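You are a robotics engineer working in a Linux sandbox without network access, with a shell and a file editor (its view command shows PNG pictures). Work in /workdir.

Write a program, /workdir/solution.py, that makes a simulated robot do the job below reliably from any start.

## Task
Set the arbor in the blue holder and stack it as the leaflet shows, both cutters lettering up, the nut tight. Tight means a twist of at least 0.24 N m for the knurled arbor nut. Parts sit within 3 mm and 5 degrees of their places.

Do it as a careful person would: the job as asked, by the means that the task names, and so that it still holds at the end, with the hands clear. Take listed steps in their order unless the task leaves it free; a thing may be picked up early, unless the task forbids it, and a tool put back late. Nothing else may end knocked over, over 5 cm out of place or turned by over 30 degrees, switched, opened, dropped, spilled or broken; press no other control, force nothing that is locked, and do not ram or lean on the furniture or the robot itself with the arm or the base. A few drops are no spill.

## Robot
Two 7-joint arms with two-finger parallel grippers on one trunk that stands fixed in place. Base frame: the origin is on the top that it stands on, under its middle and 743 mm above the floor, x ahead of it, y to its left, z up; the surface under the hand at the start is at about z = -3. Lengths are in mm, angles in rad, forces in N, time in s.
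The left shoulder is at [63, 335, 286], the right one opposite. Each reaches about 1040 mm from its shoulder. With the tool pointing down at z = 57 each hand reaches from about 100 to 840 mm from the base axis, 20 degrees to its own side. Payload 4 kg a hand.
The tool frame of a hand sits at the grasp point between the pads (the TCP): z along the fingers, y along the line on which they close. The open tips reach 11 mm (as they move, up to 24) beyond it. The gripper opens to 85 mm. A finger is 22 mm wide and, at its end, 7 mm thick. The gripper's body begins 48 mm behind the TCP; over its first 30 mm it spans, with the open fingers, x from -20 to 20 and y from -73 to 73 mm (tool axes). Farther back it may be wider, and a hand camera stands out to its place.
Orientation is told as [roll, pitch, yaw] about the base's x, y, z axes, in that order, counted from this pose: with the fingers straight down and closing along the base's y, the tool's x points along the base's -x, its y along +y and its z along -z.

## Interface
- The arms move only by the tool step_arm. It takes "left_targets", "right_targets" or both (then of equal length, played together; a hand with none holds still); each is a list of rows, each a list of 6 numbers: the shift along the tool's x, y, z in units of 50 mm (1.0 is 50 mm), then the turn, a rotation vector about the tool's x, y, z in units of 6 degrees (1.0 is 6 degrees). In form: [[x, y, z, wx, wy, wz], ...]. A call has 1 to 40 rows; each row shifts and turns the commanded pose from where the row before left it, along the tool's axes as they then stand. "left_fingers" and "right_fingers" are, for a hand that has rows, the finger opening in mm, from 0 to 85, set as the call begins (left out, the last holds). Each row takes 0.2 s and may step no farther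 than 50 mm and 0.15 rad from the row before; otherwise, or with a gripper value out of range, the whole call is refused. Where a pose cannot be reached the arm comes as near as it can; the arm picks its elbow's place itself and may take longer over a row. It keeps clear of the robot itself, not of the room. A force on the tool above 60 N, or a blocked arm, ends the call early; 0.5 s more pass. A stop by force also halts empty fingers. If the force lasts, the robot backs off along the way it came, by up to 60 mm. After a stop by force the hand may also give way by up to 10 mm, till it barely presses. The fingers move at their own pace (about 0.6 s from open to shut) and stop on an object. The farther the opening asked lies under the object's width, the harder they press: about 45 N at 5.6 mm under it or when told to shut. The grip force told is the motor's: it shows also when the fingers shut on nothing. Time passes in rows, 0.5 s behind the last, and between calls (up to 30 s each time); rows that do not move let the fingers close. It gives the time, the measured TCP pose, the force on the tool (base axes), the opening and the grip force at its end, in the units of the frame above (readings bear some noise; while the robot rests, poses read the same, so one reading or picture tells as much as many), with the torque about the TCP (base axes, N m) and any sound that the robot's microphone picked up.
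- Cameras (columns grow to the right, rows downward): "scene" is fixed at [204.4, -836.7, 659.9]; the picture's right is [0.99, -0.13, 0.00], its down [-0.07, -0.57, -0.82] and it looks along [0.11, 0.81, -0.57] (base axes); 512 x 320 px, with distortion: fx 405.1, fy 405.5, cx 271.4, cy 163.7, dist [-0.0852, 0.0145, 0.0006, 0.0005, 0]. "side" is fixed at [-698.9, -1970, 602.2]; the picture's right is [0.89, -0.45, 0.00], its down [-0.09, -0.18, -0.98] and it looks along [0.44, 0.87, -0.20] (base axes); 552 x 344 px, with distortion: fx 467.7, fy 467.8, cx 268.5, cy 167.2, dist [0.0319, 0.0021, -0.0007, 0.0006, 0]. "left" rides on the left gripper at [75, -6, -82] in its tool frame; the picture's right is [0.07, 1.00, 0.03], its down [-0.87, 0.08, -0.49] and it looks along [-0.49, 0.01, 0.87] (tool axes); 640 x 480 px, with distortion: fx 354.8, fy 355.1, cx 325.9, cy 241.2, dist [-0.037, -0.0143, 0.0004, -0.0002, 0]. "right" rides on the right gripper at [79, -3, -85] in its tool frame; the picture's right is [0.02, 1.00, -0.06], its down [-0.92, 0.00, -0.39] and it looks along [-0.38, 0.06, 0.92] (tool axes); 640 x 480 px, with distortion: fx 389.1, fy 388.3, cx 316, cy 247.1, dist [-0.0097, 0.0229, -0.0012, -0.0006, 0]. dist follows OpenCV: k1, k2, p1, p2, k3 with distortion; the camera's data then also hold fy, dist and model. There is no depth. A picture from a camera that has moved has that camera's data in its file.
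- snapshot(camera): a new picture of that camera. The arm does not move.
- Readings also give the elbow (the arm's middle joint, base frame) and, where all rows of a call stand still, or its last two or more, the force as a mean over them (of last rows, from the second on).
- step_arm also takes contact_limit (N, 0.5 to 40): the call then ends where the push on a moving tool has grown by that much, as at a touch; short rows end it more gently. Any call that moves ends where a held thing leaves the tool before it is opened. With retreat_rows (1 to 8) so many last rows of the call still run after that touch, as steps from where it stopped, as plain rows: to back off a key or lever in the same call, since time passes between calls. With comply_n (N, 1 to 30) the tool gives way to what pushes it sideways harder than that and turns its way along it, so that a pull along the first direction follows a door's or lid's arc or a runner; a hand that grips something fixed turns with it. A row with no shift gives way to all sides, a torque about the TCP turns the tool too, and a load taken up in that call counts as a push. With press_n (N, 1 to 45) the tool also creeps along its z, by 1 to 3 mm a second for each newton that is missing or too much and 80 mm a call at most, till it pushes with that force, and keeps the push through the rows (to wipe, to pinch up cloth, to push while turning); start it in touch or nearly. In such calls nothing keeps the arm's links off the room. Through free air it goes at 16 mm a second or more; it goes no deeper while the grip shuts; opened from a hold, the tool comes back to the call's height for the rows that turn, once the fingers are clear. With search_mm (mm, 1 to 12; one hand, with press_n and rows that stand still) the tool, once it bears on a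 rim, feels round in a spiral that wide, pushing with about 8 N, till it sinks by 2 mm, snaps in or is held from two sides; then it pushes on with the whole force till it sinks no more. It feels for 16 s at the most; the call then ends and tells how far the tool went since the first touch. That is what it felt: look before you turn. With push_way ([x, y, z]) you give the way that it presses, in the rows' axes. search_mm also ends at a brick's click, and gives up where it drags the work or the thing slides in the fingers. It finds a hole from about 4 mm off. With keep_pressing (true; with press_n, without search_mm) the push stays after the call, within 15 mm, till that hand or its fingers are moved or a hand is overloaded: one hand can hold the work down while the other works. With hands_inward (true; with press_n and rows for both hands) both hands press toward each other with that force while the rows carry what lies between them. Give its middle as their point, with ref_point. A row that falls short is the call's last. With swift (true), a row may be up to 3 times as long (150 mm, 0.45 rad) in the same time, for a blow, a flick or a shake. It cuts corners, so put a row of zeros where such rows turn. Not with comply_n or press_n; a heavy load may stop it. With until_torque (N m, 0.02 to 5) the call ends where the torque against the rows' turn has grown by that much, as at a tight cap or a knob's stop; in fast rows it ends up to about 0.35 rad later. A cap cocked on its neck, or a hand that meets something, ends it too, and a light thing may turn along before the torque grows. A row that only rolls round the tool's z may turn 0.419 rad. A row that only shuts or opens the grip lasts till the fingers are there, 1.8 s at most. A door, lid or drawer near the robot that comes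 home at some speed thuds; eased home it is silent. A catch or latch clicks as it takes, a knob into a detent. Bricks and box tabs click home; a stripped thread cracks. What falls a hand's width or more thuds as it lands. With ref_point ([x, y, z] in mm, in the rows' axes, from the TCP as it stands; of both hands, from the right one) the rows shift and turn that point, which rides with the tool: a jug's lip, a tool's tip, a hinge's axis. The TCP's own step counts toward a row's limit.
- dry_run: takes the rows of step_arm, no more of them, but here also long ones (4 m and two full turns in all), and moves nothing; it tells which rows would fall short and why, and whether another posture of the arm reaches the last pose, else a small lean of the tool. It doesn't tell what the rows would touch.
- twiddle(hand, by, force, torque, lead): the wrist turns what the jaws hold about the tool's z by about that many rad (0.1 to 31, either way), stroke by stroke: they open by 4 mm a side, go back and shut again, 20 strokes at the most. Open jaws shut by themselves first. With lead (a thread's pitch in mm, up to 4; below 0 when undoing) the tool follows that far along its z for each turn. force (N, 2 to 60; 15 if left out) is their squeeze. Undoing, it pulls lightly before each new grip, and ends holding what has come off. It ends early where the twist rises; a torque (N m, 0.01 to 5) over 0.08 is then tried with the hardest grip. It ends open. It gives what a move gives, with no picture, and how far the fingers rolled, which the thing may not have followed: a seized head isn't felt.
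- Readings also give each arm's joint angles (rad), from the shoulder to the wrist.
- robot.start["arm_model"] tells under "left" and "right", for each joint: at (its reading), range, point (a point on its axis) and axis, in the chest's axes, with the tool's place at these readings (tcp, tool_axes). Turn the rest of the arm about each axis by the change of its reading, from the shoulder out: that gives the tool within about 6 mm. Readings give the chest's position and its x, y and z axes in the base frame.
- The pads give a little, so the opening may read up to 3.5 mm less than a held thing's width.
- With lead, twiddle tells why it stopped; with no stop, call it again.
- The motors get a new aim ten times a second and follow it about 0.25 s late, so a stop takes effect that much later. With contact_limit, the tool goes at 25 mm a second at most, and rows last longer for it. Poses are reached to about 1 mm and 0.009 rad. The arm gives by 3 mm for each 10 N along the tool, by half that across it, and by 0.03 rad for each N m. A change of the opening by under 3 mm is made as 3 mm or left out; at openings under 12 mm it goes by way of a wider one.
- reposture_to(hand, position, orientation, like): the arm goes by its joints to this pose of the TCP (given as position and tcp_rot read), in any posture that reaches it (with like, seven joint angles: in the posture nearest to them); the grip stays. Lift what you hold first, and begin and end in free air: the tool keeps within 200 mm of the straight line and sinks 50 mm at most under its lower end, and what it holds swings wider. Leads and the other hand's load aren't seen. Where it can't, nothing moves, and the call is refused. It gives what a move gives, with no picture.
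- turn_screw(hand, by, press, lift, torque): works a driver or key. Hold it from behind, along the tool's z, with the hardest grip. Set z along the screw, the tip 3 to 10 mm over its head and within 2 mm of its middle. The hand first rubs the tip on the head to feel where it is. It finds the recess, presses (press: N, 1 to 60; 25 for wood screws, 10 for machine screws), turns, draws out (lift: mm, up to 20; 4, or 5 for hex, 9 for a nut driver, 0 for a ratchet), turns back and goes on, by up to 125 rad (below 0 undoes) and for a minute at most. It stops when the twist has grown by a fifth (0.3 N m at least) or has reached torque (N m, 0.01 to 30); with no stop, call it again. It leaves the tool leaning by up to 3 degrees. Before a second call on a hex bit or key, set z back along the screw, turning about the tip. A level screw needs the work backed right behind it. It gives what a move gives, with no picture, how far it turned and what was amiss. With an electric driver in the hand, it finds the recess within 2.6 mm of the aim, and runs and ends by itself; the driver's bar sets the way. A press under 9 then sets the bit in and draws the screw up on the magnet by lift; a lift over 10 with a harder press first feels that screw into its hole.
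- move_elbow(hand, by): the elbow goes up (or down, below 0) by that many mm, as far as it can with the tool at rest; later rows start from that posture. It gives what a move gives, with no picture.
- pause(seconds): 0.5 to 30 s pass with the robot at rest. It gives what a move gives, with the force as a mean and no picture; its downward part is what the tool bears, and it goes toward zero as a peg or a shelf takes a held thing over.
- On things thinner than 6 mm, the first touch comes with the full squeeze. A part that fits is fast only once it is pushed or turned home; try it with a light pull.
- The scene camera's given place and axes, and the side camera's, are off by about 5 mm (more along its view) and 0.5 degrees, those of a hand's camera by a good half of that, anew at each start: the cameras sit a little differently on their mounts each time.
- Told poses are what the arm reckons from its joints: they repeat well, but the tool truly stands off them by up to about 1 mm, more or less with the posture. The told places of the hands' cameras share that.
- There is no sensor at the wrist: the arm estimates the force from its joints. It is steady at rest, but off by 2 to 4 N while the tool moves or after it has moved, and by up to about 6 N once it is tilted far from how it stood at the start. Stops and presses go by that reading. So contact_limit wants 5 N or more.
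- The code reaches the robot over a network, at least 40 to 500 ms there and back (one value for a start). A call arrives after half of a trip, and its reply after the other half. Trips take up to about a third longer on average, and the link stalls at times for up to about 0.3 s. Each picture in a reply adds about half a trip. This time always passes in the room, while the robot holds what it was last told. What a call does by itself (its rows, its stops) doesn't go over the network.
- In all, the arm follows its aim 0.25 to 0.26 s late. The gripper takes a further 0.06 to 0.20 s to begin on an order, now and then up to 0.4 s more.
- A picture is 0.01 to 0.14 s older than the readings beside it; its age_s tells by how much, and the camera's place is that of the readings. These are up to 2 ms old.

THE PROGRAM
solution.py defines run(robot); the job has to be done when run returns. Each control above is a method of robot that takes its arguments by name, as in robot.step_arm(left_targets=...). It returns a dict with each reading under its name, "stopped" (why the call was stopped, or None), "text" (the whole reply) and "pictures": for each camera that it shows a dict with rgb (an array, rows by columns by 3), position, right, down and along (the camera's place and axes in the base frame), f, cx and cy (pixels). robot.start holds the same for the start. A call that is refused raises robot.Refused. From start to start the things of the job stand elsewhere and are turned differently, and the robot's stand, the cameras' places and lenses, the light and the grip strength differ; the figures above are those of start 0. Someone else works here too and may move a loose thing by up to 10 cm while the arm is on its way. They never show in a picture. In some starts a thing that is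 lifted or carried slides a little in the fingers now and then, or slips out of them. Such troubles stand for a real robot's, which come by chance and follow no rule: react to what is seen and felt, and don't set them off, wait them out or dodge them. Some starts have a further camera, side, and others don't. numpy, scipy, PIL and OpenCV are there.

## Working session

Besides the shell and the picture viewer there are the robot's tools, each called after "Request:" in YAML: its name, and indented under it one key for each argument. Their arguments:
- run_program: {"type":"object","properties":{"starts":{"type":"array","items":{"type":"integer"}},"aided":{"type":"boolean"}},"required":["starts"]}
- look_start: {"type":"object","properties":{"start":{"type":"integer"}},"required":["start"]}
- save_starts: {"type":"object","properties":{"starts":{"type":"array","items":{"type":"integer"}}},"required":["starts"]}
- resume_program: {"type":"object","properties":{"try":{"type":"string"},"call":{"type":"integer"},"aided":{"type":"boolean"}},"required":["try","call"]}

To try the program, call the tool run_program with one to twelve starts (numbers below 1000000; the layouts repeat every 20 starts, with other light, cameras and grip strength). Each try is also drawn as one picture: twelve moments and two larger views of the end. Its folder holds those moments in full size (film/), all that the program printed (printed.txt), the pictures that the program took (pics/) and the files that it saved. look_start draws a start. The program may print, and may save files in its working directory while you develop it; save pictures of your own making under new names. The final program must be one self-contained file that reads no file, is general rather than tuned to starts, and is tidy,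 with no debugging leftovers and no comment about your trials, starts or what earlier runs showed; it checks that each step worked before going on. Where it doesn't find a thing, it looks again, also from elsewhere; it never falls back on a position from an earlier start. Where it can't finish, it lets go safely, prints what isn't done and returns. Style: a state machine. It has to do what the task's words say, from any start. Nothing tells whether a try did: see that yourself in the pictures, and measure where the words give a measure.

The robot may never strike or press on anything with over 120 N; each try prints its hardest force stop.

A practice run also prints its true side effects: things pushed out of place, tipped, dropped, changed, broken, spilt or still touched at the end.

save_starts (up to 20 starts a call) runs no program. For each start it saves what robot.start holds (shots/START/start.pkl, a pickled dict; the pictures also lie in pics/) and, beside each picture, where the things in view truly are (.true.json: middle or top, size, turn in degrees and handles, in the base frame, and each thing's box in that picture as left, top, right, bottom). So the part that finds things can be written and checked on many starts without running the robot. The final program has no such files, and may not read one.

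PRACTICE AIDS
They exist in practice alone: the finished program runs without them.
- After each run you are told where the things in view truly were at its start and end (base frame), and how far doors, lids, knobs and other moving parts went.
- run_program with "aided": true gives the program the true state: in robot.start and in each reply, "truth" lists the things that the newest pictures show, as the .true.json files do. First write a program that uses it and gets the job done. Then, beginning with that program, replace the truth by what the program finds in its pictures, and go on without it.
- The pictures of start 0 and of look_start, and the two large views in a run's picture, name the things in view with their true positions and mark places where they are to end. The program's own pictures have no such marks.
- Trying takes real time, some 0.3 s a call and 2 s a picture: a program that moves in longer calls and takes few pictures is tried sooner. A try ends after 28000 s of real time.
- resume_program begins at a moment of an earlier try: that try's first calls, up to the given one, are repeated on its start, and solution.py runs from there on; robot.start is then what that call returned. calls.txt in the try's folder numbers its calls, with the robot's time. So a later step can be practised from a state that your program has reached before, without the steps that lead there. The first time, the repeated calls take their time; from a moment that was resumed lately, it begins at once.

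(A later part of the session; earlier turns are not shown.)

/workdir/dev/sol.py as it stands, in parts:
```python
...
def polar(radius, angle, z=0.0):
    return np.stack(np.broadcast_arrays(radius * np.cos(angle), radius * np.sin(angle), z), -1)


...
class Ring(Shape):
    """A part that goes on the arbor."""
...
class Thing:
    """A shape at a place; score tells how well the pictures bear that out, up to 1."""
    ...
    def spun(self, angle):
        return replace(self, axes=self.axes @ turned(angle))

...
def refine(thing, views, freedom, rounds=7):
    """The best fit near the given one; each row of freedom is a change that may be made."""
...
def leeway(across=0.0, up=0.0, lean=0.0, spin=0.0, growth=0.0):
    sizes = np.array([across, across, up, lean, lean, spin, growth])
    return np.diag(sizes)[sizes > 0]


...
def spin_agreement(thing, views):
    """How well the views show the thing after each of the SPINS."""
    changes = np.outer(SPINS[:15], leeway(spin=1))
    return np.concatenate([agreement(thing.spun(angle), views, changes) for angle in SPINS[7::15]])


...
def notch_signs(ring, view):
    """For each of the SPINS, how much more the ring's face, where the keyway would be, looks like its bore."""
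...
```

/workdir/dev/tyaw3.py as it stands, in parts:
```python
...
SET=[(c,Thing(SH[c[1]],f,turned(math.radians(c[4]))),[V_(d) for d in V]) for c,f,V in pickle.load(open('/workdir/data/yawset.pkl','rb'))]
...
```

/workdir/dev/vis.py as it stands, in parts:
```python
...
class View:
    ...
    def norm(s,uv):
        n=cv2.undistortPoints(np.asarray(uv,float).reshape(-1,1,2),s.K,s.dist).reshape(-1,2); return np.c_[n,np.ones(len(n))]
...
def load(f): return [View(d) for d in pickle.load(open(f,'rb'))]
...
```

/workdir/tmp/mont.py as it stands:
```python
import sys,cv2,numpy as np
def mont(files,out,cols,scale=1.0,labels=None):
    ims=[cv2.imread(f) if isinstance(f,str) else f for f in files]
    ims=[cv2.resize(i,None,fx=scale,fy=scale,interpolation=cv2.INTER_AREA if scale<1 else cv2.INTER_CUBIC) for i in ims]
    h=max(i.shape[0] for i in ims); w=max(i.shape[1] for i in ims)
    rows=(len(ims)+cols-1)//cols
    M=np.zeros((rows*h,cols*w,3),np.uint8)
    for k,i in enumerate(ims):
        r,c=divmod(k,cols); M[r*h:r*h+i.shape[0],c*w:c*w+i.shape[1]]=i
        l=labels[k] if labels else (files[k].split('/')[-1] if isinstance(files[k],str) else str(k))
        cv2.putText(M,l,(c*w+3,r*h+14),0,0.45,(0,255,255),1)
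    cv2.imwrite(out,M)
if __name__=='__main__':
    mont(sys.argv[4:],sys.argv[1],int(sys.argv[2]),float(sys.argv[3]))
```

```bash
cd /workdir && sed -n 860,1240p solution.py
```

```text
        if self.read(reply):
            raise Trouble(f"the {self.hand} arm was stopped: {reply['stopped']}")

    def fingers(self, gap):
        self.step([[0.0] * 6] * 3, gap)

    def look(self):
        picture = self.robot.snapshot(camera=self.hand)["pictures"][self.hand]
        return View(picture, self.hand, self.pose[:3], self.tool, self.gap, self.mount_error)

    def lookout(self, x, y, height, degrees, tilt):
        """The pose with the wrist at this place; y and the heading count toward the arm's own side."""
        pose = np.array([x, y * self.side, height, math.radians(degrees) * self.side, tilt])
        pose[:2] += HAND_LENGTH * tool_axes(pose)[:2, 2]
        return pose


LOOKOUTS = [  # wrist x, wrist y, height of the TCP, heading in degrees, tilt
    (240, 100, 430, 100, 0.0), (280, 210, 400, 105, 0.4), (290, 220, 400, 70, 0.4), (240, 100, 370, 10, 0.55),
    (280, 60, 310, 0, 0.0), (270, 240, 400, -40, 0.0), (300, 300, 420, -90, 0.1), (350, 170, 350, -100, 0.55),
    (380, 250, 400, -150, 0.0), (300, 170, 370, -170, 0.5),
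]


# ---------------------------------------------------------------- keeping clear of things

def hull_of(mask):
    corners = cv2.convexHull(cv2.findNonZero(np.uint8(mask)))
    return cv2.fillConvexPoly(np.zeros(mask.shape, np.uint8), corners, 1) > 0


class Clutter:
    """The space that the walls and the things which are no part of the job may fill."""
    CELL = 6.0

    def __init__(self, views, bench, things):
        plan = Plan(views, bench, BENCH_CORNER, BENCH_SIZE, self.CELL / 3)
        hulls = [hull for thing in things for hull in thing.hulls(9)]
        hulls += [ball[:3] + circle(ball[3] + 15, 0) for ball in TRUNK if ball[2] < 300]
        bare, judged = plan.bare_bench(), []
        for view, mask in zip(views, bare):
            open_sight = cv2.erode(view.clear, np.ones((15, 15)), borderValue=0)
            for hull in hulls:
                view.blot(open_sight, hull)
            judged.append(plan.flat(view, open_sight) | mask)

        def votes(height):
            return plan.summed(bare, height)[::3, ::3], plan.summed(judged, height)[::3, ::3]

        def vacant(height):
            free, total = votes(height)
            return free >= np.minimum(1.1 + 0.1 * total, 0.1 + 0.3 * total)

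        free, total = votes(0)
        top = hull_of(ndimage.binary_opening(free >= 2, iterations=2))
        footprint = ndimage.binary_opening(top & ~vacant(0) & (total >= 2), np.ones((3, 3)))
        levels = np.arange(0, 330, self.CELL)
        solid = np.logical_and.accumulate([footprint & ~vacant(level) for level in levels])
        solid &= levels[:, None, None] < self.tallest(footprint)
        top[0] |= np.abs(BENCH_CORNER[1] + self.CELL * np.arange(top.shape[1])) < 380  # behind the robot
        self.walls = ndimage.distance_transform_edt(hull_of(top)) * self.CELL
        solid[0, 0, 0] = True
        depth = ndimage.distance_transform_edt(~vacant(12)) * self.CELL
        self.hiding = hull_of(top) & (self.CELL < depth) & (depth < 45)
        self.things = ndimage.distance_transform_edt(~solid) * self.CELL
        self.origin = np.r_[BENCH_CORNER, bench]

    def tallest(self, footprint):
        """A bound on heights: loose things are low, and the leaflet leans away from the robot."""
        cells = np.indices(footprint.shape).astype(float)
        outward = cells * self.CELL + np.reshape(BENCH_CORNER, (2, 1, 1))
        outward /= np.linalg.norm(outward, axis=0) + 1
        nearer = [ndimage.map_coordinates(footprint, cells - k * outward, order=0) for k in range(1, 30)]
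        return np.clip(np.logical_and.accumulate(nearer).sum(0) * self.CELL * 2.2, 100, 310)

    def hiding_places(self, near):
        """Places where something unknown is, or the edge of it, the nearest first."""
        cells = np.argwhere(np.kron(self.hiding, np.ones((2, 2))))
        places = self.origin + np.pad(cells, ((0, 0), (0, 1))) * self.CELL / 2
        return places[np.argsort(np.linalg.norm(places - near, axis=1))]

    def distance(self, points):
        row, column, level = np.moveaxis((points - self.origin) / self.CELL, -1, 0)
        things = ndimage.map_coordinates(self.things, [level, row, column], order=1, mode="nearest")
        things += np.maximum(level - len(self.things), 0) * self.CELL
        walls = ndimage.map_coordinates(self.walls, [row, column], order=1, mode="nearest")
        return np.minimum(things, walls)


HAND_BODY = np.vstack([
    chain([0, -28, -69], [0, 28, -69], 21, 3),  # the palm
    np.c_[circle(46, -96)[:-1:3], np.full(16, 13)],  # the wide rim behind it
    chain([0, 0, -120], [0, 0, -HAND_LENGTH], 44, 6),  # the wrist
    chain([82, -22, -100], [82, 22, -100], 24, 3),  # the camera
])


def hand_balls(gap):
    """Balls that fill the hand's body and its fingers, in the tool's frame."""
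    half, tip = gap / 2, finger_reach(gap)
    balls = [HAND_BODY]
    for side in (-1, 1):
        balls += [chain([x, side * (half + 4), tip - 4], [x, side * (half + 9), tip - 34], 4.5, 4) for x in (-7, 7)]
        balls.append(chain([0, side * (half + 10), tip - 50], [0, side * (47 + gap / 8), -62], 16, 3))
    return np.vstack(balls)


def placed(balls, poses):
    centres = poses[:, None, :3] + balls[:, :3] @ tool_axes(poses).transpose(0, 2, 1)
    return np.concatenate([centres, np.broadcast_to(balls[:, 3:], centres.shape[:2] + (1,))], -1)


def arm_balls(arm, poses, gap):
    _, elbow, wrist = arm.posture(poses)
    return np.concatenate([placed(hand_balls(gap), poses), chain(elbow, wrist, 52, 6)], 1)


def in_reach(joints):
    """Whether postures lie within the joints' ranges and away from a straight wrist."""
    swing, lean, _, bend, roll, pitch, twist = joints.T
    return ((abs(swing) < 2.3) & (lean > -0.45) & (0.3 < bend) & (bend < 2.47) & (abs(roll) < 2.3) & (abs(twist) < 2.8)
            & (np.interp(abs(roll), [0, 1.2], [0.12, 0.5]) < pitch) & (pitch < 1.95))


class Room:
    """The bench, all that stands on it, and the ways between."""

    def __init__(self, arms):
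        self.arms = arms
        self.bench, self.clutter, self.things = None, None, {}

    def column(self, thing):
        """The thing's shape, and those that share its axis."""
        return [thing.shape] + [shape for shape, other in self.things.items() if apart(other.foot, thing.foot) < 10]

    def clearance(self, arm, balls, skip=()):
        """For each set of balls, its least distance from all but the skipped shapes."""
        centres, radii = balls[..., :3], balls[..., 3]
        other = self.arms[self.arms[0] is arm]
        robot = np.vstack([TRUNK, placed(HAND_BODY, other.rest[None])[0],
                           chain(other.shoulder, other.posture(other.rest[None])[1][0], 52, 8)])
        gaps = [(cdist(centres.reshape(-1, 3), robot[:, :3]) - robot[:, 3] - 8).min(1).reshape(radii.shape)]
        if self.clutter:
            gaps.append(self.clutter.distance(centres))
        gaps += [thing.distance(centres) for shape, thing in self.things.items() if shape not in skip]
        return ((np.min(gaps, 0) - radii) * np.interp(radii, [5, 16, 44], [2.5, 1, 0.6])).min(1)

    def route(self, arm, start, end, gap, load=None):
        """Poses that lead up, across and down from one pose to another, or None."""
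        joints = arm.posture(np.array([start, end]))[0]
        turn = -arm.side * np.diff(joints[:, 0] + joints[:, 4] + joints[:, 6])[0]
        end = np.r_[end[:3], start[3] + turn + wrap(end[3] - start[3] - turn), end[4]]
        best, most = None, -math.inf
        caps = (0.3, math.inf) if max(start[4], end[4]) > 0.4 else (math.inf,)
        for rise, bow, cap in itertools.product((0, 40, 80, 130, 190, -60, -150), (0, 0.5, 1), caps):
            level = max(start[2], end[2]) + rise
            first, last = (np.r_[pose[:2], max(level, pose[2]), pose[3], min(pose[4], cap)] for pose in (start, end))
            across = arm.sweep(first, last, bow)
            path = np.vstack([between(start, first), across, between(last, end)])
            if in_reach(arm.posture(path[1:])[0]).all():
                balls = arm_balls(arm, across, gap)
                if load:
                    balls = np.concatenate([balls, placed(load.balls(), across)], 1)
                room = min(self.clearance(arm, balls, [load and load.shape]).min(), 20) - abs(rise) / 50 - bow
                if room > most:
                    best, most = path, room
        return best


# ---------------------------------------------------------------- choosing a grip
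# The slant of a grip is the tilt that the hand has when what it holds stands upright.

QUARTER = math.pi / 2
HALF_PAD = 11
SHANK_GRIP, SPINDLE_GRIP = 83, 170  # a toppled arbor is carried by its centre of gravity, and raised by its spindle
STEEP_SLANTS = (-0.3, -0.15, 0.0, 0.3, 0.62)  # these suit the stacking
RIGHTING_SLANTS = (-0.4, 0.0, 0.45, 0.95, 1.17, 1.37, QUARTER)  # these take a ring that lies, leans or is upside down
TILT_RANGE = (-0.7, 1.27)  # beyond it the camera or the wrist would meet the bench


def grip_width(thing):
    return (16 if thing.shape is ARBOR else 2 * thing.shape.radius) * thing.scale


def grip_pose(thing, heading, slant, bench):
    """The pose in which the pads lie on both sides of a thing, clear of its foot and of the bench."""
    lowest = 160 if thing.shape is ARBOR else max(2.5, thing.height - 17)
    beyond = math.copysign(HALF_PAD * (math.cos(slant) - math.cos(2 * slant)), slant)
    lean = math.atan2(thing.axes[:, 2] @ polar(1, heading), thing.axes[2, 2])
    tips = thing.foot + turned(heading, -lean) @ [beyond, 0, lowest + HALF_PAD * abs(math.sin(slant))]
    tips[2] = max(tips[2], bench + 2.5 + HALF_PAD * abs(math.sin(slant - lean)))
    return tips_at(tips, heading, slant - lean, grip_width(thing))


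def tips_at(place, heading, tilt, gap, beyond=0.0):
    """The pose with the fingertips at a place, or so far beyond it."""
    pose = np.r_[place, heading, tilt]
    pose[:3] += tool_axes(pose)[:, 2] * (beyond - finger_reach(gap))
    return pose


def hold(pick, thing):
    """A pose of the hand, and the thing in the tool's frame."""
    return pick, thing.within(pick[:3], tool_axes(pick))


def side_holds(thing, bench):
    """The holds across a thing's axis."""
    headings = (thing.yaw + np.radians(np.arange(0, 360, 12)) if thing.standing
                else bearing(thing.axes[:, 2]) + np.array([0, math.pi]))
    if thing.shape is ARBOR:  # the pads must not come on the key's edge
        headings = headings[np.abs(np.sin(headings - thing.yaw)) < 0.45]
    slants = STEEP_SLANTS if thing.upright else RIGHTING_SLANTS
    for stance, heading, slant in itertools.product((thing, thing.flipped()), headings, slants):
        pick = grip_pose(stance, heading, slant, bench)
        if TILT_RANGE[0] < pick[4] < TILT_RANGE[1]:
            yield hold(pick, thing if thing.shape.faces_differ else stance)


def face_holds(ring):
    """The holds on both faces, which free a ring that has rolled against something."""
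    if abs(ring.axes[2, 2]) < 0.25:
        for side, tilt, short in itertools.product((-1, 1), (-0.6, -0.3, 0, 0.3, 0.6, 0.9), (0, 12)):
            heading = bearing(ring.axes[:, 2]) + side * QUARTER
            yield hold(tips_at(ring.middle - polar(short, heading), heading, tilt, ring.height, 3), ring)


def lying_hold(arbor, along, width, bench):
    """The hold on a toppled arbor so far from its foot, with the camera on the foot's side."""
    place = arbor.along(along)
    return hold(tips_at(place, bearing(-arbor.axes[:, 2]), 0, width, min(16, place[2] - bench - 2)), arbor)


def swivels(arbor, hinge, count):
    """The arbor, turned step by step about a point until it is upright."""
    angles = np.linspace(0, math.acos(min(arbor.axes[2, 2], 1)), count + 1)[1:]
    turns = Rotation.from_rotvec(polar(angles, bearing(arbor.axes[:, 2]) - QUARTER)).as_matrix()
    return [arbor.shifted(-hinge).moved(hinge, turn) for turn in turns]


def upending(arbor, pose):
    """The hand's way as it raises the arbor about its foot."""
    pinches = [step.along(SPINDLE_GRIP) for step in swivels(arbor, arbor.foot, 30)]
    return pose + np.pad(pinches - arbor.along(SPINDLE_GRIP), ((0, 0), (0, 2)))


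def resting_tilt(load):
    """The hand's tilt that sets a load down as nearly upright as can be, and the quarter turns it then lacks."""
    if abs(load.axes[1, 2]) > 0.7:
        return 0.0, 1.3
    slant = math.atan2(load.axes[0, 2], -load.axes[2, 2])
    tilts = ((wrap(slant + turns * QUARTER), abs(turns)) for turns in (0, 1, -1, 2))
    return next((tilt, turns) for tilt, turns in tilts if TILT_RANGE[0] < tilt < TILT_RANGE[1])


def delivery_pose(load, goal):
    """The pose that brings a load, given in the tool's frame, to the goal."""
    axes = goal.axes @ load.axes.T
    pose = np.r_[goal.foot, bearing(axes[:, 1]) + QUARTER, math.atan2(axes[2, 0], -axes[2, 2])]
    pose[:3] -= tool_axes(pose) @ load.foot
    return pose


def raised(poses, by):
    return poses + np.multiply.outer(by, [0, 0, 1, 0, 0])


def standoff(poses, arbor):
    """How far above each pose the hand has to stop to keep its body off the arbor."""
    rises = np.arange(60, -1, -1.5)
    bodies = (placed(HAND_BODY, raised(poses, rise)) for rise in rises)
    clear = [(arbor.distance(body[..., :3]) - body[..., 3]).min(1) > 3 for body in bodies]
    return rises[np.maximum(np.logical_and.accumulate(clear).sum(0) - 1, 0)]


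def effort(room, arm, poses, gap, rises, skip):
    """For each pose, how awkward it is to come straight down to it; infinite if out of reach."""
    room_left, strain = np.full(len(poses), 25.0), np.zeros(len(poses))
    for rise in rises:
        above = raised(poses, rise)
        joints = arm.posture(above)[0]
        room_left = np.minimum(room_left, room.clearance(arm, arm_balls(arm, above, gap), skip))
        _, _, _, bend, roll, _, twist = np.abs(joints.T)
        at_elbow = np.interp(bend, [0.3, 0.7, 1.1, 2.2, 2.5], [20, 4, 0, 0, 6])
        at_wrist = 2 * roll + 10 * np.maximum(twist - 2.2, 0)
        strain = np.maximum(strain, np.where(in_reach(joints), at_elbow + at_wrist, np.inf))
    return strain + (25 - room_left) ** 2 / 15


@dataclass
class Grip:
    """One way to take a thing; without a goal it is only set down, to be taken anew."""
    cost: float
    arm: Arm
    pick: np.ndarray
    width: float
    opening: float
    load: Thing
    goal: Thing = None
    swivelling: bool = False

    def likeness(self, other):
        """1 for much the same grip, 0.5 if only the hand's lean differs, and otherwise 0."""
        if apart(self.pick, other.pick) > 25 or abs(math.sin(self.pick[3] - other.pick[3])) > 0.45:
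            return 0
        return 1 if tool_axes(self.pick)[:, 2] @ tool_axes(other.pick)[:, 2] > 0.98 else 0.5


def leaning(pick, load):
    """The cost of leaning the hand as it takes a load and as it puts it down."""
    return sum(max(10 * tilt, -17 * tilt) for tilt in (pick[4], resting_tilt(load)[0]))


def takings(room, arm, thing, holds, width):
    """These holds as grips, each at the cost of getting the fingers there."""
    holds = list(holds)
    if not holds:
        return []
    picks, loads = zip(*holds)
    spares = (26, 12)
    costs = np.array([effort(room, arm, np.array(picks), width + spare, (0, 25, 60, 110, 160), room.column(thing))
                      + (spares[0] - spare) / 3.5 for spare in spares])
    return [Grip(cost.min() + leaning(pick, load), arm, pick, width, width + spares[cost.argmin()], load)
            for cost, pick, load in zip(costs.T, picks, loads)]


def puttings(room, arm, taken, goal):
    """For each grip, the cost of lowering its load to the goal; more if it has to slide the last bit by itself."""
    puts, width = np.array([delivery_pose(grip.load, goal) for grip in taken]), taken[0].width
    short = np.zeros(len(puts)) if goal.shape is ARBOR else standoff(puts, room.things[ARBOR])
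    costs = 35 * (short > 0) + effort(room, arm, raised(puts, short), width + 16, (0, 60, 130), room.column(goal))
    if goal.shape is NUT:  # it is turned about the tool's axis
        costs[np.abs(puts[:, 4]) > 0.1] = math.inf
    return costs


def toppled_grips(room, arm, arbor):
    """The ways to raise a toppled arbor where it lies, or else to carry it to a better place."""
    for grip in takings(room, arm, arbor, [lying_hold(arbor, SHANK_GRIP, 24, room.bench)], 24):
        yield replace(grip, cost=grip.cost + 40)
    for grip in takings(room, arm, arbor, [lying_hold(arbor, SPINDLE_GRIP, 17, room.bench)], 17):
        raising = effort(room, arm, upending(arbor, grip.pick), grip.width, (0,), [ARBOR]).max()
        yield replace(grip, cost=grip.cost + raising, swivelling=True)


def grips(room, thing, goals, detour):
    """The ways to bring a thing to one of the goals; setting it down in between costs the detour."""
    if thing.shape is ARBOR and not thing.upright:
        return [grip for arm in room.arms for grip in toppled_grips(room, arm, thing) if grip.cost < math.inf]
    straight, roundabout, easiest = [], [], math.inf
    for arm in room.arms:
        taken = (takings(room, arm, thing, side_holds(thing, room.bench), grip_width(thing))
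                 + takings(room, arm, thing, face_holds(thing), thing.height))
        roundabout += taken
        for goal in goals if thing.upright else []:
            for grip, cost in zip(taken, puttings(room, arm, taken, goal)):
                easiest = min(easiest, cost + leaning(grip.pick, grip.load))
                straight.append(replace(grip, cost=grip.cost + cost, goal=goal))
    for grip in roundabout:
        grip.cost += easiest + detour if thing.upright else 40 * resting_tilt(grip.load)[1]
    return [grip for grip in straight + roundabout if grip.cost < math.inf]


def parking(room, arm, load, wish):
    """The load as it would rest on a free spot of the bench near the wished place, easy to take anew."""
    def outlook(goal):
        return 0 if goal.upright else min((grip.cost for grip in grips(room, goal, [], 0)), default=math.inf)

    spots = np.array([[x, y, room.bench] for x in range(210, 571, 30) for y in range(-300, 301, 30)])
    space = room.clearance(arm, chain(spots + 16 * UP, spots + 60 * UP, 16, 2), [load.shape])
    merits = np.minimum(space, 70) / 2 - np.linalg.norm(spots - wish, axis=1) / 30
    best = np.argsort(-merits)[:8]
    stances = [load.moved(np.zeros(3), tool_axes(np.array([0, 0, 0, heading, resting_tilt(load)[0]])))
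               for heading in np.radians(np.arange(0, 360, 20))]
    goals = [stance.resting(spot) for spot in spots[best] for stance in stances]
    puts = np.array([delivery_pose(load, goal) for goal in goals])
    costs = effort(room, arm, puts, 2 * load.radius + 16, (0, 60, 130, 200), [load.shape])
    costs -= 2 * np.minimum(room.clearance(arm, placed(load.balls(), puts), [load.shape]), 30)
    costs -= np.repeat(merits[best], len(stances))
    return goals[min(np.argsort(costs)[:30], key=lambda k: costs[k] + outlook(goals[k]))]
```

```bash
cd /workdir && sed -n 1240,1636p solution.py
```

```text
# ---------------------------------------------------------------- the job

PATIENCE = 25  # setbacks with one part before the job is given up
NUDGES = [0.07, -0.07, 0, 0.14, -0.14, 0.22, -0.22]  # turns that are tried where a part catches
FIRM_PUSH = 18  # N; a harder one would slide the part in the fingers
TORQUE = 0.45  # N m, well over the 0.24 that counts as tight


class Job:
    """A state machine: each state is a method that returns the next one.

    The work begins with stow -> survey -> locate, and ends with finish. Each part goes through
    choose -> approach -> grasp -> carry -> fit [-> tighten] -> inspect.
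    A part that does not stand plainly on the bench takes locate -> search -> choose.
    One that has to be righted or taken anew takes grasp [-> upend] -> park.
    Any trouble leads to recover and a new survey; trouble that does not end leads to let_go.
    """

    def __init__(self, robot):
        self.robot = robot
        self.arms = [Arm(robot, hand) for hand in ("left", "right")]
        self.room = Room(self.arms)
        self.things = self.room.things
        self.todo = [ARBOR] + RINGS
        self.arm = None  # the arm that is out of its rest
        self.grip = None
        self.load = None  # what the fingers hold, in the tool's frame
        self.sighted = None  # the load as the hand's camera last showed it
        self.views = []  # pictures of the loose things as they now stand
        self.lost_at = np.zeros(3)  # where a search for the next part begins
        self.fumbled = []  # grips on the next part that ended in trouble
        self.setbacks = 0
        self.detours = 0  # how often in a row the next part was set down on the bench

    def run(self):
        state = self.stow
        while state:
            try:
                state = state()
            except (Trouble, self.robot.Refused) as trouble:
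                print(f"{state.__name__}: {trouble}")
                self.setbacks += 1
                if state == self.let_go:
                    break
                state = self.recover if self.setbacks < PATIENCE + 3 else self.let_go
        if self.todo:
            print("Not done, still to be fitted:", ", ".join(shape.name for shape in self.todo))
        else:
            print("The arbor is stacked and its nut is tight.")

    # ---- helpers

    @property
    def thing(self):
        return self.things[self.todo[0]]

    @property
    def held(self):
        return self.load.moved(*self.arm.frame)

    @property
    def holding(self):
        return abs(self.arm.gap - self.grip.width) < 4.5

    def use(self, arm):
        """Bring this arm over the bench, and the other one to its rest."""
        if arm is not self.arm:
            if self.arm:
                self.come_back()
                self.arm.reposture(self.arm.rest)
            self.arm = None
            if arm:
                arm.reposture(arm.ready)
                self.arm = arm

    def come_back(self):
        """Bring the working arm to its ready pose, in its usual posture."""
        arm = self.arm
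        try:
            if self.grip and arm.pose[2] < 250:
                arm.move(self.over(arm.pose))
            arm.travel(self.way_to(arm.ready, arm.gap))
        except Trouble:
            arm.withdraw()
        arm.reposture(arm.ready)

    def way_to(self, pose, gap):
        path = self.room.route(self.arm, self.arm.pose, pose, gap, self.load)
        if path is None:
            raise Trouble(f"the {self.arm.hand} hand finds no way")
        return path

    def go(self, pose, gap=None):
        path = self.way_to(pose, gap or self.arm.gap)
        self.arm.travel(path, gap=gap)
        self.arm.raise_elbow()
        self.arm.settle(path[-1])

    def over(self, pose):
        """The pose from which the hand comes straight down to this one."""
        return np.r_[pose[:2], max(self.room.bench + 190, pose[2] + 85), pose[3:]]

    def seat(self):
        """Where the next part's foot belongs, and the height at which it enters."""
        if self.todo[0] is ARBOR:
            return self.things[HOLDER].along(-ARBOR_SINKS), self.things[HOLDER].along(HOLDER.height + 11)[2]
        arbor = self.things[ARBOR]
        level = FLANGE_TOP + sum(self.things[ring].height for ring in RINGS if ring not in self.todo)
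        return arbor.along(level), arbor.along(arbor.height)[2]

    def goals(self):
        shape = self.todo[0]
        if shape is ARBOR:
            yaws = self.things[HOLDER].yaw + np.array([0, math.pi])
        else:
            yaws = self.things[ARBOR].yaw + np.arange(1 if shape.keyed else 6)
        return [replace(self.thing, foot=self.seat()[0], axes=turned(yaw)) for yaw in yaws]

    def entry(self, load, goal):
        """The pose from which a load is lowered to its seat."""
        return raised(delivery_pose(load, goal), self.seat()[1] + 15 - goal.foot[2])

    def spot(self, arm, load):
        """Where to set a load down; after each setback somewhere else."""
        return parking(self.room, arm, load, [380, 0, self.room.bench] + polar(100, 2.4 * self.setbacks))

    def onward(self, grip):
        """The hand's way once it has taken the next thing with this grip, or None."""
        if grip.swivelling:
            return upending(self.thing, grip.pick)
        end = (self.entry(grip.load, grip.goal) if grip.goal
               else self.over(delivery_pose(grip.load, self.spot(grip.arm, grip.load))))
        return self.room.route(grip.arm, self.over(grip.pick), end, grip.opening, grip.load)

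    def confirm(self):
        """Look at the next thing from close by; tells whether the chosen grip still suits it."""
        view, before = self.arm.look(), self.thing
        if not view.shows(before):
            return True
        near = refine(before, [view], leeway(across=2))
        if near.score < (SEEN if apart(near.foot, before.foot) < 4 else SURE):
            raise Trouble(f"the {before.shape.name} is not where it was")
        if apart(near.foot, before.foot) < 3:  # within the cameras' errors, so the mean is best
            near = near.shifted((before.foot - near.foot) / 2)
        self.views.append(view)
        if before.standing and (before.shape.keyed or before.shape.faces_differ):
            spun = keyed_round(fit_standing(near, self.views), self.views)
            near = spun.shifted(near.middle - spun.middle)
        self.things[before.shape] = near
        self.grip.pick[:3] += near.middle - before.middle
        if np.linalg.norm((near.axes - before.axes)[:, 0 if before.shape.keyed else 2:]) < 0.3:
            return True
        self.setbacks += 1
        return False

    def watch_load(self):
        """Follow the load if it has slid in the fingers."""
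        if not self.holding:
            raise Trouble(f"the {self.arm.hand} hand has lost what it held")
        view, before = self.arm.look(), self.sighted.moved(*self.arm.frame)
        still = refine(before, [view], leeway(across=0.4, up=0.4, spin=0.015))
        freedom = leeway(across=1.2, up=1.2, lean=0.04, spin=0.07 * before.shape.keyed)
        slid = best_of(refine(before.shifted(-UP * depth), [view], freedom) for depth in (0, 3, 6, 9))
        if slid.score > max(SEEN, 1.25 * still.score):
            self.load = self.held.within(before.foot, before.axes).moved(slid.foot, slid.axes).within(*self.arm.frame)
            self.sighted = slid.within(*self.arm.frame)

    def release(self):
        self.arm.fingers(self.grip.width + 16)
        self.load = None
        self.arm.move(self.over(self.arm.pose))

    def tick_off(self, seated):
        self.things[self.todo.pop(0)] = seated
        self.fumbled, self.setbacks, self.detours = [], 0, 0

    # ---- states

    def stow(self):
        """Get both arms out of each other's way."""
        for arm in self.arms:
            arm.withdraw()
        for arm in sorted(self.arms, key=lambda arm: -arm.side * arm.pose[1]):
            arm.reposture(arm.rest)
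        return self.survey

    def survey(self):
        """Look over the whole bench with both hands, after each setback from other places."""
        self.views = []
        change = np.array([0, 0, 15, 10, 0.05]) * [0, 1, -1][self.setbacks % 3]
        if self.arm:
            self.come_back()
        for arm in sorted(self.arms, key=lambda arm: arm is not self.arm):
            self.use(arm)
            for lookout in LOOKOUTS + change:
                arm.move(arm.lookout(*lookout), gap=85)
                self.views.append(arm.look())
            arm.reposture(arm.ready)
        if self.room.bench is None:
            self.room.bench, errors = calibrate(self.views)
            for arm in self.arms:
                arm.mount_error = errors[arm.hand]
        return self.locate

    def locate(self):
        """Find the standing parts and the obstacles in the survey's pictures."""
        for loose in self.todo:
            self.things.pop(loose, None)
        wanted = self.todo + [HOLDER] * (HOLDER not in self.things)
        self.things.update(find(wanted, self.views, self.room.bench, [thing.foot for thing in self.things.values()]))
        if HOLDER not in self.things:
            raise Trouble("the holder is not to be seen")
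        if self.todo == RINGS:
            self.things[ARBOR] = key_side(self.things[ARBOR], self.views)
        self.room.clutter = Clutter(self.views, self.room.bench, self.things.values())
        return self.choose if self.todo[0] in self.things and self.thing.score > SURE else self.search

    def search(self):
        """Look for the next part over its seat, and lying or leaning wherever something unknown is."""
        shape, (seat, top) = self.todo[0], self.seat()
        fits = [fit_on_axis(shape, self.views, seat, top)]
        if shape in self.things:
            fits.append(self.things.pop(shape))
        if best_of(fits).score < SURE:
            places = self.room.clutter.hiding_places(self.lost_at)
            unclaimed = np.min([thing.distance(places + 5 * UP) for thing in self.things.values()], 0) > 3
            fits += rummage(shape, self.views, places[unclaimed])
        found = best_of(fits)
        if found.score < SEEN:
            raise Trouble(f"the {shape.name} is not to be seen")
        self.things[shape] = found
        self.room.clutter = Clutter(self.views, self.room.bench, self.things.values())
        if shape is not NUT and found.upright and np.linalg.norm(found.foot - seat) < 2.5:
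            self.tick_off(replace(found, foot=seat))
        return self.choose

    def choose(self):
        """Settle on a hand and a grip that get the next part to its seat, or at least nearer to it."""
        if not self.todo or self.setbacks >= PATIENCE:
            return self.finish
        if self.todo[0] not in self.things:
            return self.survey
        options = grips(self.room, self.thing, self.goals(), 15 + 10 * self.detours)
        options.sort(key=lambda grip: grip.cost + 3 * (grip.arm is not self.arm)
                     + 30 * sum(grip.likeness(other) for other in self.fumbled))
        for grip in options[:40]:
            over, onward = self.over(grip.pick), self.onward(grip)
            if onward is None:
                continue
            self.use(grip.arm)
            there = self.room.route(grip.arm, grip.arm.pose, over, grip.opening)
            if there is not None and grip.arm.can_pass(np.vstack([there, grip.pick, onward])):
                self.grip = grip
                self.things[self.todo[0]] = grip.load.moved(grip.pick[:3], tool_axes(grip.pick))
                return self.approach
        raise Trouble(f"there is no way to take the {self.todo[0].name}")

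    def approach(self):
        """Bring the open hand over the part and see that it is still there."""
        self.go(self.over(self.grip.pick), self.grip.opening)
        return self.grasp if self.confirm() else self.choose

    def grasp(self):
        """Go down by feel, shut the fingers, check the width between them, and lift."""
        arm = self.arm
        if arm.feel(raised(self.grip.pick, 45), 8, step=5) or arm.feel(self.grip.pick, 8):
            raise Trouble("the fingers met something on the way down")
        arm.settle(self.grip.pick)
        if not self.confirm():
            arm.move(self.over(arm.pose))
            return self.choose
        arm.fingers(0)
        if not self.holding:
            raise Trouble(f"the fingers missed the {self.thing.shape.name}")
        self.load = self.thing.within(*arm.frame)
        self.load.foot[1] -= self.load.middle[1]
        if self.grip.swivelling:
            return self.upend
        if self.todo == [NUT] and self.thing.upright and ARBOR in self.room.column(self.thing):
            return self.tighten
        freedom = leeway(across=1.2, up=1.2, lean=0.02, spin=0.04 * self.load.shape.keyed)
        self.sighted = refine(self.held, [arm.look()], freedom).within(*arm.frame)
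        arm.move(self.over(arm.pose))
        return self.carry if self.grip.goal else self.park

    def upend(self):
        """Raise the toppled arbor in a light grip, in which it swivels, and see how it hangs then."""
        arm = self.arm
        arm.fingers(arm.gap - 1.8)
        arm.travel(upending(self.held, arm.pose))
        arm.fingers(0)
        hanging = fit_hanging(swivels(self.held, self.held.along(SPINDLE_GRIP - 6), 120)[50:], arm.look())
        self.load = self.sighted = hanging.within(*arm.frame)
        return self.park

    def park(self):
        """Set the load down on a free spot of the bench."""
        arm = self.arm
        self.watch_load()
        goal = self.spot(arm, self.load)
        self.go(self.over(delivery_pose(self.load, goal)))
        self.watch_load()
        put = delivery_pose(self.load, goal)
        if not arm.feel(raised(put, 15), 8, step=5):
            arm.feel(raised(put, -8), 6, step=1.5)
        if self.held.foot[2] > goal.foot[2] + 12:
            raise Trouble("the spot on the bench is not free")
        self.release()
        self.things[goal.shape], self.views, self.lost_at = goal, [], goal.middle
        self.setbacks += 1
        self.detours += 1
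        return self.choose if goal.standing else self.survey

    def carry(self):
        """Bring the load over its seat and line it up."""
        self.go(self.entry(self.load, self.grip.goal))
        self.watch_load()
        self.arm.settle(self.entry(self.load, self.grip.goal))
        return self.fit

    def fit(self):
        """Lower the load to its seat by feel, turning it to and fro where it catches."""
        arm, goal = self.arm, self.grip.goal
        put = delivery_pose(self.load, goal)
        short = 0 if goal.shape is ARBOR else standoff(put[None], self.things[ARBOR])[0]
        push, caught, nudges = 10, math.inf, []
        while True:
            arm.feel(raised(arm.pose, goal.foot[2] - self.held.foot[2] + (short or -7)), push)
            foot = self.held.foot
            if foot[2] - goal.foot[2] < short + (12 if goal.shape is NUT else 5):
                return self.tighten if goal.shape is NUT else self.inspect
            if foot[2] < caught - 5:
                caught, nudges = foot[2], [wrap(self.held.yaw - goal.yaw)] + NUDGES
            if not nudges:
                if foot[2] < self.seat()[1] - 35:  # well on its way, where it may slide home by itself
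                    self.release()
                raise Trouble(f"the {goal.shape.name} does not go home")
            turn, push = nudges.pop(0), FIRM_PUSH
            arm.move(arm.nearest(delivery_pose(self.load, replace(goal.spun(turn), foot=foot + 3 * UP))))

    def tighten(self):
        """Run the nut down its thread until the twist has risen to the torque."""
        arm, seat = self.arm, self.seat()[0]
        to_go = self.held.foot[2] - seat[2]
        home, self.load = arm.pose[2] - to_go, None
        for _ in range(6):
            reply = self.robot.twiddle(hand=arm.hand, by=10, force=15, torque=TORQUE, lead=PITCH)
            to_go -= abs(reply["fingers rolled"]) * PITCH / math.tau
            stopped = arm.read(reply)
            if stopped and "rose to the torque" in stopped and to_go < 2.5:
                return self.inspect
            if stopped:
                raise Trouble(f"the nut stopped short of its seat: {stopped}")
            arm.move(np.r_[seat[:2], home + max(to_go, 0), arm.pose[3], 0])
        raise Trouble("the nut turns without coming tight")

    def inspect(self):
        """Let go of the part and see that it sits where it belongs."""
        goal = self.grip.goal or self.goals()[0]
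        self.release()
        seen = refine(goal, [self.arm.look()], leeway(across=1, spin=0.02))
        if seen.score < 0.15:
            raise Trouble(f"the {goal.shape.name} does not show on its seat")
        self.tick_off(goal)
        return self.choose

    def recover(self):
        """Set down what is still in the fingers, and get the hand up and out of the way."""
        arm = self.arm
        if arm is None:
            return self.stow
        self.lost_at, self.detours = arm.pose[:3], 0
        self.fumbled += [self.grip] if self.grip else []
        if self.load:
            arm.fingers(0)
            self.load = self.load if self.holding else None
        if self.grip and not self.load:
            arm.fingers(self.grip.opening)
        self.come_back()
        return self.park if self.load else self.survey if self.todo and self.setbacks < PATIENCE else self.finish

    def let_go(self):
        """The last resort: lower the load until something bears it, and open the fingers."""
        if self.load:
            self.arm.feel(raised(self.arm.pose, self.room.bench - self.arm.pose[2]), 8)
            self.release()

    def finish(self):
        """Leave the hands clear of the work."""
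        self.use(None)


def run(robot):
    cv2.setNumThreads(1)
    Job(robot).run()
```

```bash
cd /workdir && cat dev/tyaw3.py && cat dev/off.py && ls dev && nproc
```

```text
import sys; sys.path.insert(0,'/workdir/dev')
from off import *
def V_(d): v=View.__new__(View); v.__dict__=d; return v
SET=[(c,Thing(SH[c[1]],f,turned(math.radians(c[4]))),[V_(d) for d in V]) for c,f,V in pickle.load(open('/workdir/data/yawset.pkl','rb'))]
def face(t,v,n=150):
    s=refine(t,[v],leeway(across=0.8,growth=0.015),rounds=5); y,x=np.mgrid[15:-15:n*1j,-15:15:n*1j]
    P=s.along(s.height)+s.scale*np.stack([x,y,0*x],-1)@s.axes.T
    return cv2.remap(v.rgb,v.project(P),None,cv2.INTER_CUBIC).astype(np.float32)
if __name__=='__main__':
    def show(im,n):
        im=np.uint8(np.clip((np.maximum(im,0)/255)**.55*330,0,255))[...,::-1].copy()
        cv2.polylines(im,[np.int32((keyed_bore(8.2,0)[-4:,:2]*[1,-1]+15)/30*(n-1)*8)],False,(0,255,0),1,cv2.LINE_AA,3); return im
    top=[show(np.mean([face(t,V[k],300) for c,t,V in SET if c[1]==p],0),300) for p in ('short collar','long collar') for k in (0,1)]
    bad=[x for x in SET if abs(x[0][5])>=4]; print([x[0] for x in bad])
    cv2.imwrite('/workdir/tmp/kw.png',np.vstack([np.hstack(top)]+[np.hstack(([show(face(t,v),150) for v in V]+[np.zeros((150,150,3),np.uint8)]*8)[:8]) for c,t,V in bad]))
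import sys,pickle,time,math,cv2,numpy as np
sys.path[:0]=['/workdir/dev','/workdir/tmp']
import sol; from sol import *
from mont import mont
np.set_printoptions(precision=2,suppress=True,linewidth=170)
TN={'arbor':'stub arbor','short collar':'short collar','long collar':'long collar','large cutter':'large slab cutter','small cutter':'small slab cutter','running bush':'running bush','nut':'knurled arbor nut'}
def mkview(d,err=None):
    pic=dict(d,rgb=cv2.imdecode(d['png'],1)); v=View(pic,d['hand'],d['p'],d['R'],d['gap'],d.get('err',np.zeros(6)) if err is None else err); v.d=d; return v
def truth(D):
    T={}
    for d in D:
        for t in d['truth'] or []: T[t['name']]=t
    return T
def old(s):
    D=[d for d in pickle.load(open(f'/workdir/data/s{s}.pkl','rb')) if d['tag'] in('survey','spin')]
    z,E=pickle.load(open('/workdir/data/cal2.pkl','rb'))[s]
    return [mkview(d,E[d['hand']]) for d in D],truth(D),z
def overlay(th,v,size=300,pad=8,draw=True):
    e=th.shape.edges((v.eye-th.foot)@th.axes/th.scale); u=v.project(th.foot+th.scale*e[:,:3]@th.axes.T)
    c=(u.min(0)+u.max(0))/2; k=size/((u.max(0)-u.min(0)).max()+2*pad)
    im=cv2.warpAffine(v.rgb[...,::-1],np.array([[k,0,size/2-k*c[0]],[0,k,size/2-k*c[1]]]),(size,size),flags=cv2.INTER_CUBIC)
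    if draw:
        for p in (u-c)*k+size/2: cv2.circle(im,(int(p[0]*8),int(p[1]*8)),6,(0,255,0),-1,cv2.LINE_AA,3)
    return im
def surveys(name):
    """groups of 20 survey shots"""
    D=[d for d in pickle.load(open(f'/workdir/data/r{name}.pkl','rb')) if d['tag'].startswith('survey')]
    import re
    z=float(re.search(r'CAL (\S+)',open(f'/workdir/data/r{name}.log').read()).group(1))
    return [D[i:i+20] for i in range(0,len(D),20)],z
SH={s.name:s for s in [ARBOR]+RINGS}
__pycache__
base.py
expA.py
expB.py
expC.py
expD.py
expE.py
expF.py
expG.py
exp_start1.py
final_v2c.py
final_v2e.py
fromrun.py
off.py
room.py
sol.py
stop1.py
t319.py
t319b.py
t319c.py
t319d.py
tcmp.py
tdrop.py
thold.py
thold2.py
tnear.py
tyaw.py
tyaw2.py
tyaw3.py
vis.py
2
```

View /workdir/tmp/kw.png

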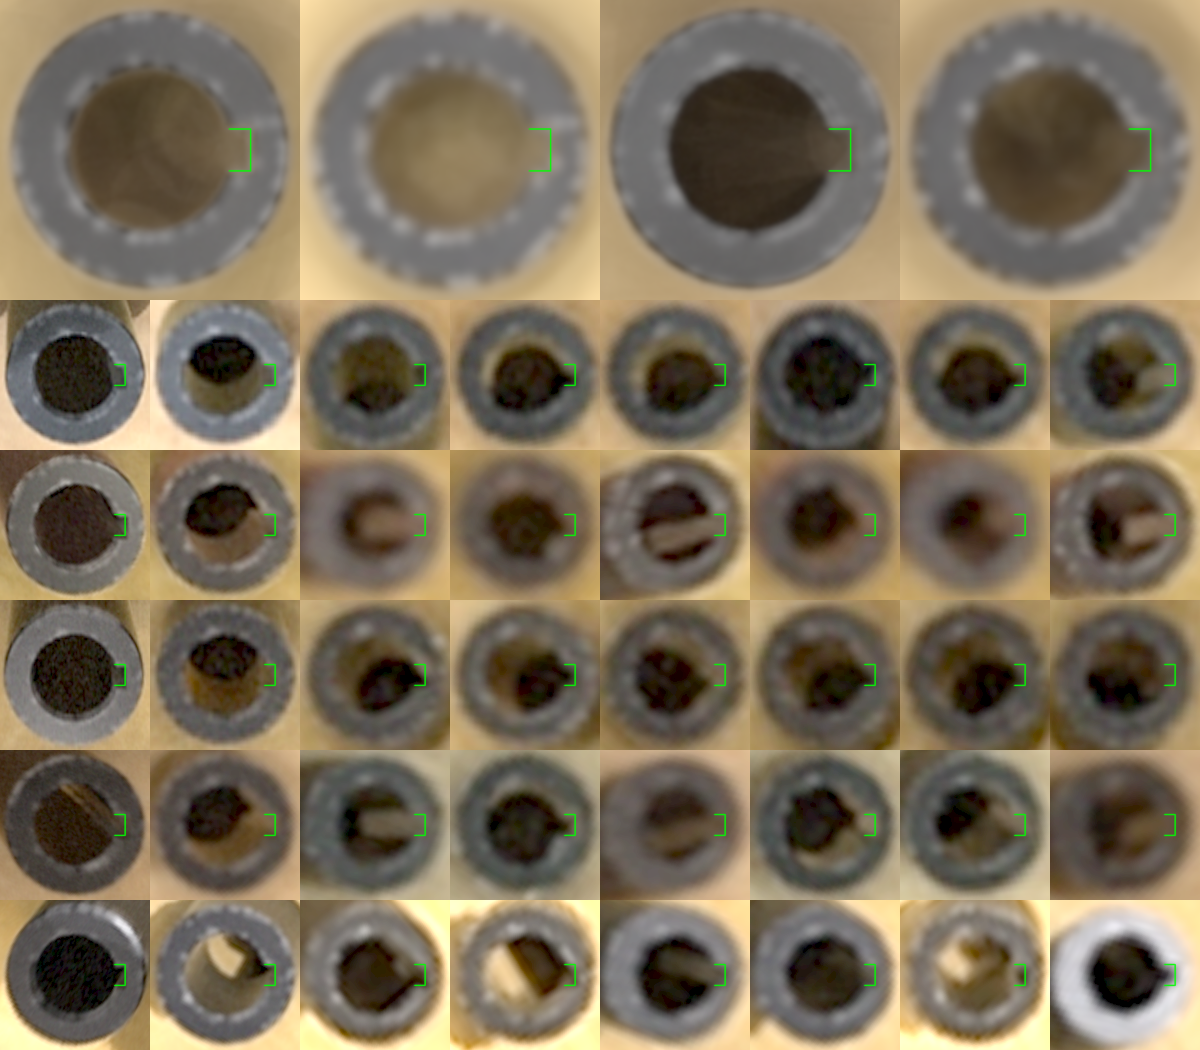

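```bash
cd /workdir && cat dev/sol.py | head -20; cat > dev/tyaw4.py <<'EOF'
import sys; sys.path.insert(0,'/workdir/dev')
from tyaw3 import *
cv2.setNumThreads(1)
# cache refined fits per view
import os
if os.path.exists('/workdir/data/yawfits.pkl'): F=pickle.load(open('/workdir/data/yawfits.pkl','rb'))
else:
    F=[]
    for c,t,V in SET:
        F.append([(lambda s:(s.foot,s.axes,s.scale,s.score))(refine(t.spun(math.radians(c[5])),[v],leeway(across=0.8,growth=0.015),rounds=5).spun(-math.radians(c[5]))) for v in V])
    pickle.dump(F,open('/workdir/data/yawfits.pkl','wb'))
def mk(mouth,floor,depth):
    def kb(radius,z):
        start=math.asin(mouth/radius)
        arc=polar(radius,np.linspace(start,math.tau-start,40),z)
        return np.vstack([arc,[[depth,-floor,z],[depth,floor,z]],arc[:1]])
    sol.keyed_bore=kb
    return {'short collar':Ring("short collar",28,12,keyed=True),'long collar':Ring("long collar",28,19,keyed=True)}
N=[[notch_signs(Thing(t.shape,*f),v) for f,v in zip(fs,V)] for (c,t,V),fs in zip(SET,F)]
W=[np.array([max(f[3],0)/np.linalg.norm(v.eye-t.middle) for f,v in zip(fs,V)]) for (c,t,V),fs in zip(SET,F)]
R={}
for par in [(2.1,2.1,10.1),(2.8,1.6,10.1),(3.0,1.0,10.1),(2.6,0.5,10.1),(2.6,1.2,9.6),(2.4,1.8,9.8)]:
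    S=mk(*par)
    R[par]=[[spin_agreement(Thing(S[c[1]],*f),[v]) for f,v in zip(fs,V)] for (c,t,V),fs in zip(SET,F)]
pickle.dump((N,W,R,[c for c,t,V in SET]),open('/workdir/data/yawvotes.pkl','wb'))
EOF
time python dev/tyaw4.py
cat > dev/tyaw5.py <<'EOF'
import pickle,numpy as np
from scipy import ndimage
N,W,R,C=pickle.load(open('/workdir/data/yawvotes.pkl','rb'))
D=np.arange(-14,346,2)
lg=np.array([c[1]=='long collar' for c in C])
def rep(tag,V):
    e=np.array([(D[v.argmax()]+180)%360-180 for v in V]); g=abs(e)<12
    print(f'{tag:42s} gross {(~g).sum()}  long {e[lg&g].mean():5.2f} {e[lg&g].std():4.2f}  short {e[~lg&g].mean():5.2f} {e[~lg&g].std():4.2f}  rms {np.sqrt((e[g]**2).mean()):.2f} n>=4 {(abs(e)>=4).sum()} max {abs(e[g]).max()}')
rep('notch only',[w@np.array(n) for w,n in zip(W,N)])
for par,A in R.items():
  for k in (0,0.25):
    for sm in (0,1.5,3):
        rep(f'{par} k={k} sm={sm}',[ndimage.gaussian_filter1d(w@(np.array(a)+k*np.array(n)),sm or 1e-3,mode='wrap') for w,a,n in zip(W,A,N)])
EOF
python dev/tyaw5.py
```

```text
"""Set a stub arbor in its holder, stack the cutter gang on it and tighten the nut.

Lengths are in mm, angles in rad, and places in the robot's base frame.
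"""
import copy
import itertools
import math
from dataclasses import dataclass, replace
from functools import cached_property

import cv2
import numpy as np
from scipy import ndimage
from scipy.optimize import least_squares, linear_sum_assignment
from scipy.spatial.distance import cdist
from scipy.spatial.transform import Rotation

UP = np.array([0.0, 0.0, 1.0])
TOOL_DOWN = np.diag([-1.0, 1.0, -1.0])

notch only                                 gross 0  long -1.32 1.53  short  0.31 1.60  rms 1.85 n>=4 9 max 4
(2.1, 2.1, 10.1) k=0 sm=0                  gross 1  long -1.00 1.62  short -0.26 1.23  rms 1.64 n>=4 8 max 4
(2.1, 2.1, 10.1) k=0 sm=1.5                gross 0  long -1.00 1.73  short -0.26 1.13  rms 1.66 n>=4 7 max 6
(2.1, 2.1, 10.1) k=0 sm=3                  gross 1  long -1.32 1.70  short -0.32 1.34  rms 1.83 n>=4 7 max 6
(2.1, 2.1, 10.1) k=0.25 sm=0               gross 0  long -1.00 1.57  short -0.05 1.24  rms 1.60 n>=4 6 max 4
(2.1, 2.1, 10.1) k=0.25 sm=1.5             gross 0  long -0.82 1.37  short  0.10 1.28  rms 1.46 n>=4 4 max 4
(2.1, 2.1, 10.1) k=0.25 sm=3               gross 0  long -0.77 1.29  short -0.05 1.40  rms 1.46 n>=4 3 max 4
(2.8, 1.6, 10.1) k=0 sm=0                  gross 0  long -1.18 1.72  short  0.31 1.40  rms 1.81 n>=4 9 max 4
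(2.8, 1.6, 10.1) k=0 sm=1.5                gross 0  long -1.00 1.73  short  0.26 1.37  rms 1.74 n>=4 7 max 6
(2.8, 1.6, 10.1) k=0 sm=3                  gross 1  long -0.95 1.73  short  0.26 1.31  rms 1.71 n>=4 6 max 6
(2.8, 1.6, 10.1) k=0.25 sm=0               gross 0  long -1.09 1.68  short  0.10 1.19  rms 1.67 n>=4 8 max 4
(2.8, 1.6, 10.1) k=0.25 sm=1.5             gross 0  long -0.86 1.37  short  0.15 1.46  rms 1.55 n>=4 5 max 4
(2.8, 1.6, 10.1) k=0.25 sm=3               gross 0  long -0.73 1.42  short  0.05 1.54  rms 1.57 n>=4 5 max 4
(3.0, 1.0, 10.1) k=0 sm=0                  gross 0  long -1.32 2.79  short -0.15 1.83  rms 2.58 n>=4 14 max 10
(3.0, 1.0, 10.1) k=0 sm=1.5                gross 0  long -1.68 2.52  short  0.10 1.57  rms 2.45 n>=4 15 max 10
(3.0, 1.0, 10.1) k=0 sm=3                  gross 0  long -1.55 2.08  short  0.15 1.31  rms 2.09 n>=4 9 max 8
(3.0, 1.0, 10.1) k=0.25 sm=0               gross 0  long -1.23 1.61  short  0.05 1.32  rms 1.73 n>=4 6 max 6
(3.0, 1.0, 10.1) k=0.25 sm=1.5             gross 0  long -0.95 1.45  short  0.21 1.56  rms 1.66 n>=4 6 max 4
(3.0, 1.0, 10.1) k=0.25 sm=3               gross 0  long -0.91 1.50  short  0.05 1.54  rms 1.66 n>=4 5 max 6
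(2.6, 0.5, 10.1) k=0 sm=0                  gross 2  long -1.40 3.13  short  0.26 2.21  rms 2.92 n>=4 19 max 10
(2.6, 0.5, 10.1) k=0 sm=1.5                gross 2  long -1.30 2.51  short  0.26 2.01  rms 2.48 n>=4 12 max 10
(2.6, 0.5, 10.1) k=0 sm=3                  gross 1  long -1.41 2.47  short  0.16 1.41  rms 2.30 n>=4 11 max 10
(2.6, 0.5, 10.1) k=0.25 sm=0               gross 0  long -1.23 1.43  short  0.15 1.72  rms 1.81 n>=4 8 max 6
(2.6, 0.5, 10.1) k=0.25 sm=1.5             gross 0  long -0.91 1.44  short  0.10 1.57  rms 1.64 n>=4 6 max 4
(2.6, 0.5, 10.1) k=0.25 sm=3               gross 0  long -0.91 1.38  short  0.05 1.54  rms 1.60 n>=4 5 max 4
(2.6, 1.2, 9.6) k=0 sm=0                   gross 0  long -1.14 2.35  short -0.15 1.59  rms 2.20 n>=4 10 max 10
(2.6, 1.2, 9.6) k=0 sm=1.5                 gross 2  long -1.21 2.21  short -0.05 1.34  rms 2.05 n>=4 10 max 8
(2.6, 1.2, 9.6) k=0 sm=3                   gross 2  long -1.63 2.25  short  0.16 1.25  rms 2.20 n>=4 10 max 10
(2.6, 1.2, 9.6) k=0.25 sm=0                gross 0  long -0.95 1.24  short -0.10 1.10  rms 1.37 n>=4 3 max 4
(2.6, 1.2, 9.6) k=0.25 sm=1.5              gross 0  long -0.82 1.43  short  0.10 1.57  rms 1.61 n>=4 6 max 4
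(2.6, 1.2, 9.6) k=0.25 sm=3                gross 0  long -0.86 1.37  short  0.05 1.54  rms 1.58 n>=4 5 max 4
(2.4, 1.8, 9.8) k=0 sm=0                   gross 1  long -1.05 1.88  short  0.00 1.95  rms 2.06 n>=4 11 max 8
(2.4, 1.8, 9.8) k=0 sm=1.5                 gross 1  long -1.14 1.88  short -0.05 1.41  rms 1.87 n>=4 7 max 8
(2.4, 1.8, 9.8) k=0 sm=3                   gross 2  long -1.21 1.84  short  0.05 1.26  rms 1.82 n>=4 8 max 6
(2.4, 1.8, 9.8) k=0.25 sm=0                gross 0  long -0.95 1.38  short  0.00 1.11  rms 1.44 n>=4 4 max 4
(2.4, 1.8, 9.8) k=0.25 sm=1.5              gross 0  long -0.86 1.44  short  0.10 1.43  rms 1.57 n>=4 6 max 4
(2.4, 1.8, 9.8) k=0.25 sm=3                gross 0  long -0.82 1.30  short  0.05 1.54  rms 1.54 n>=4 4 max 4
real	0m37.065s
user	0m34.991s
sys	0m2.141s
```

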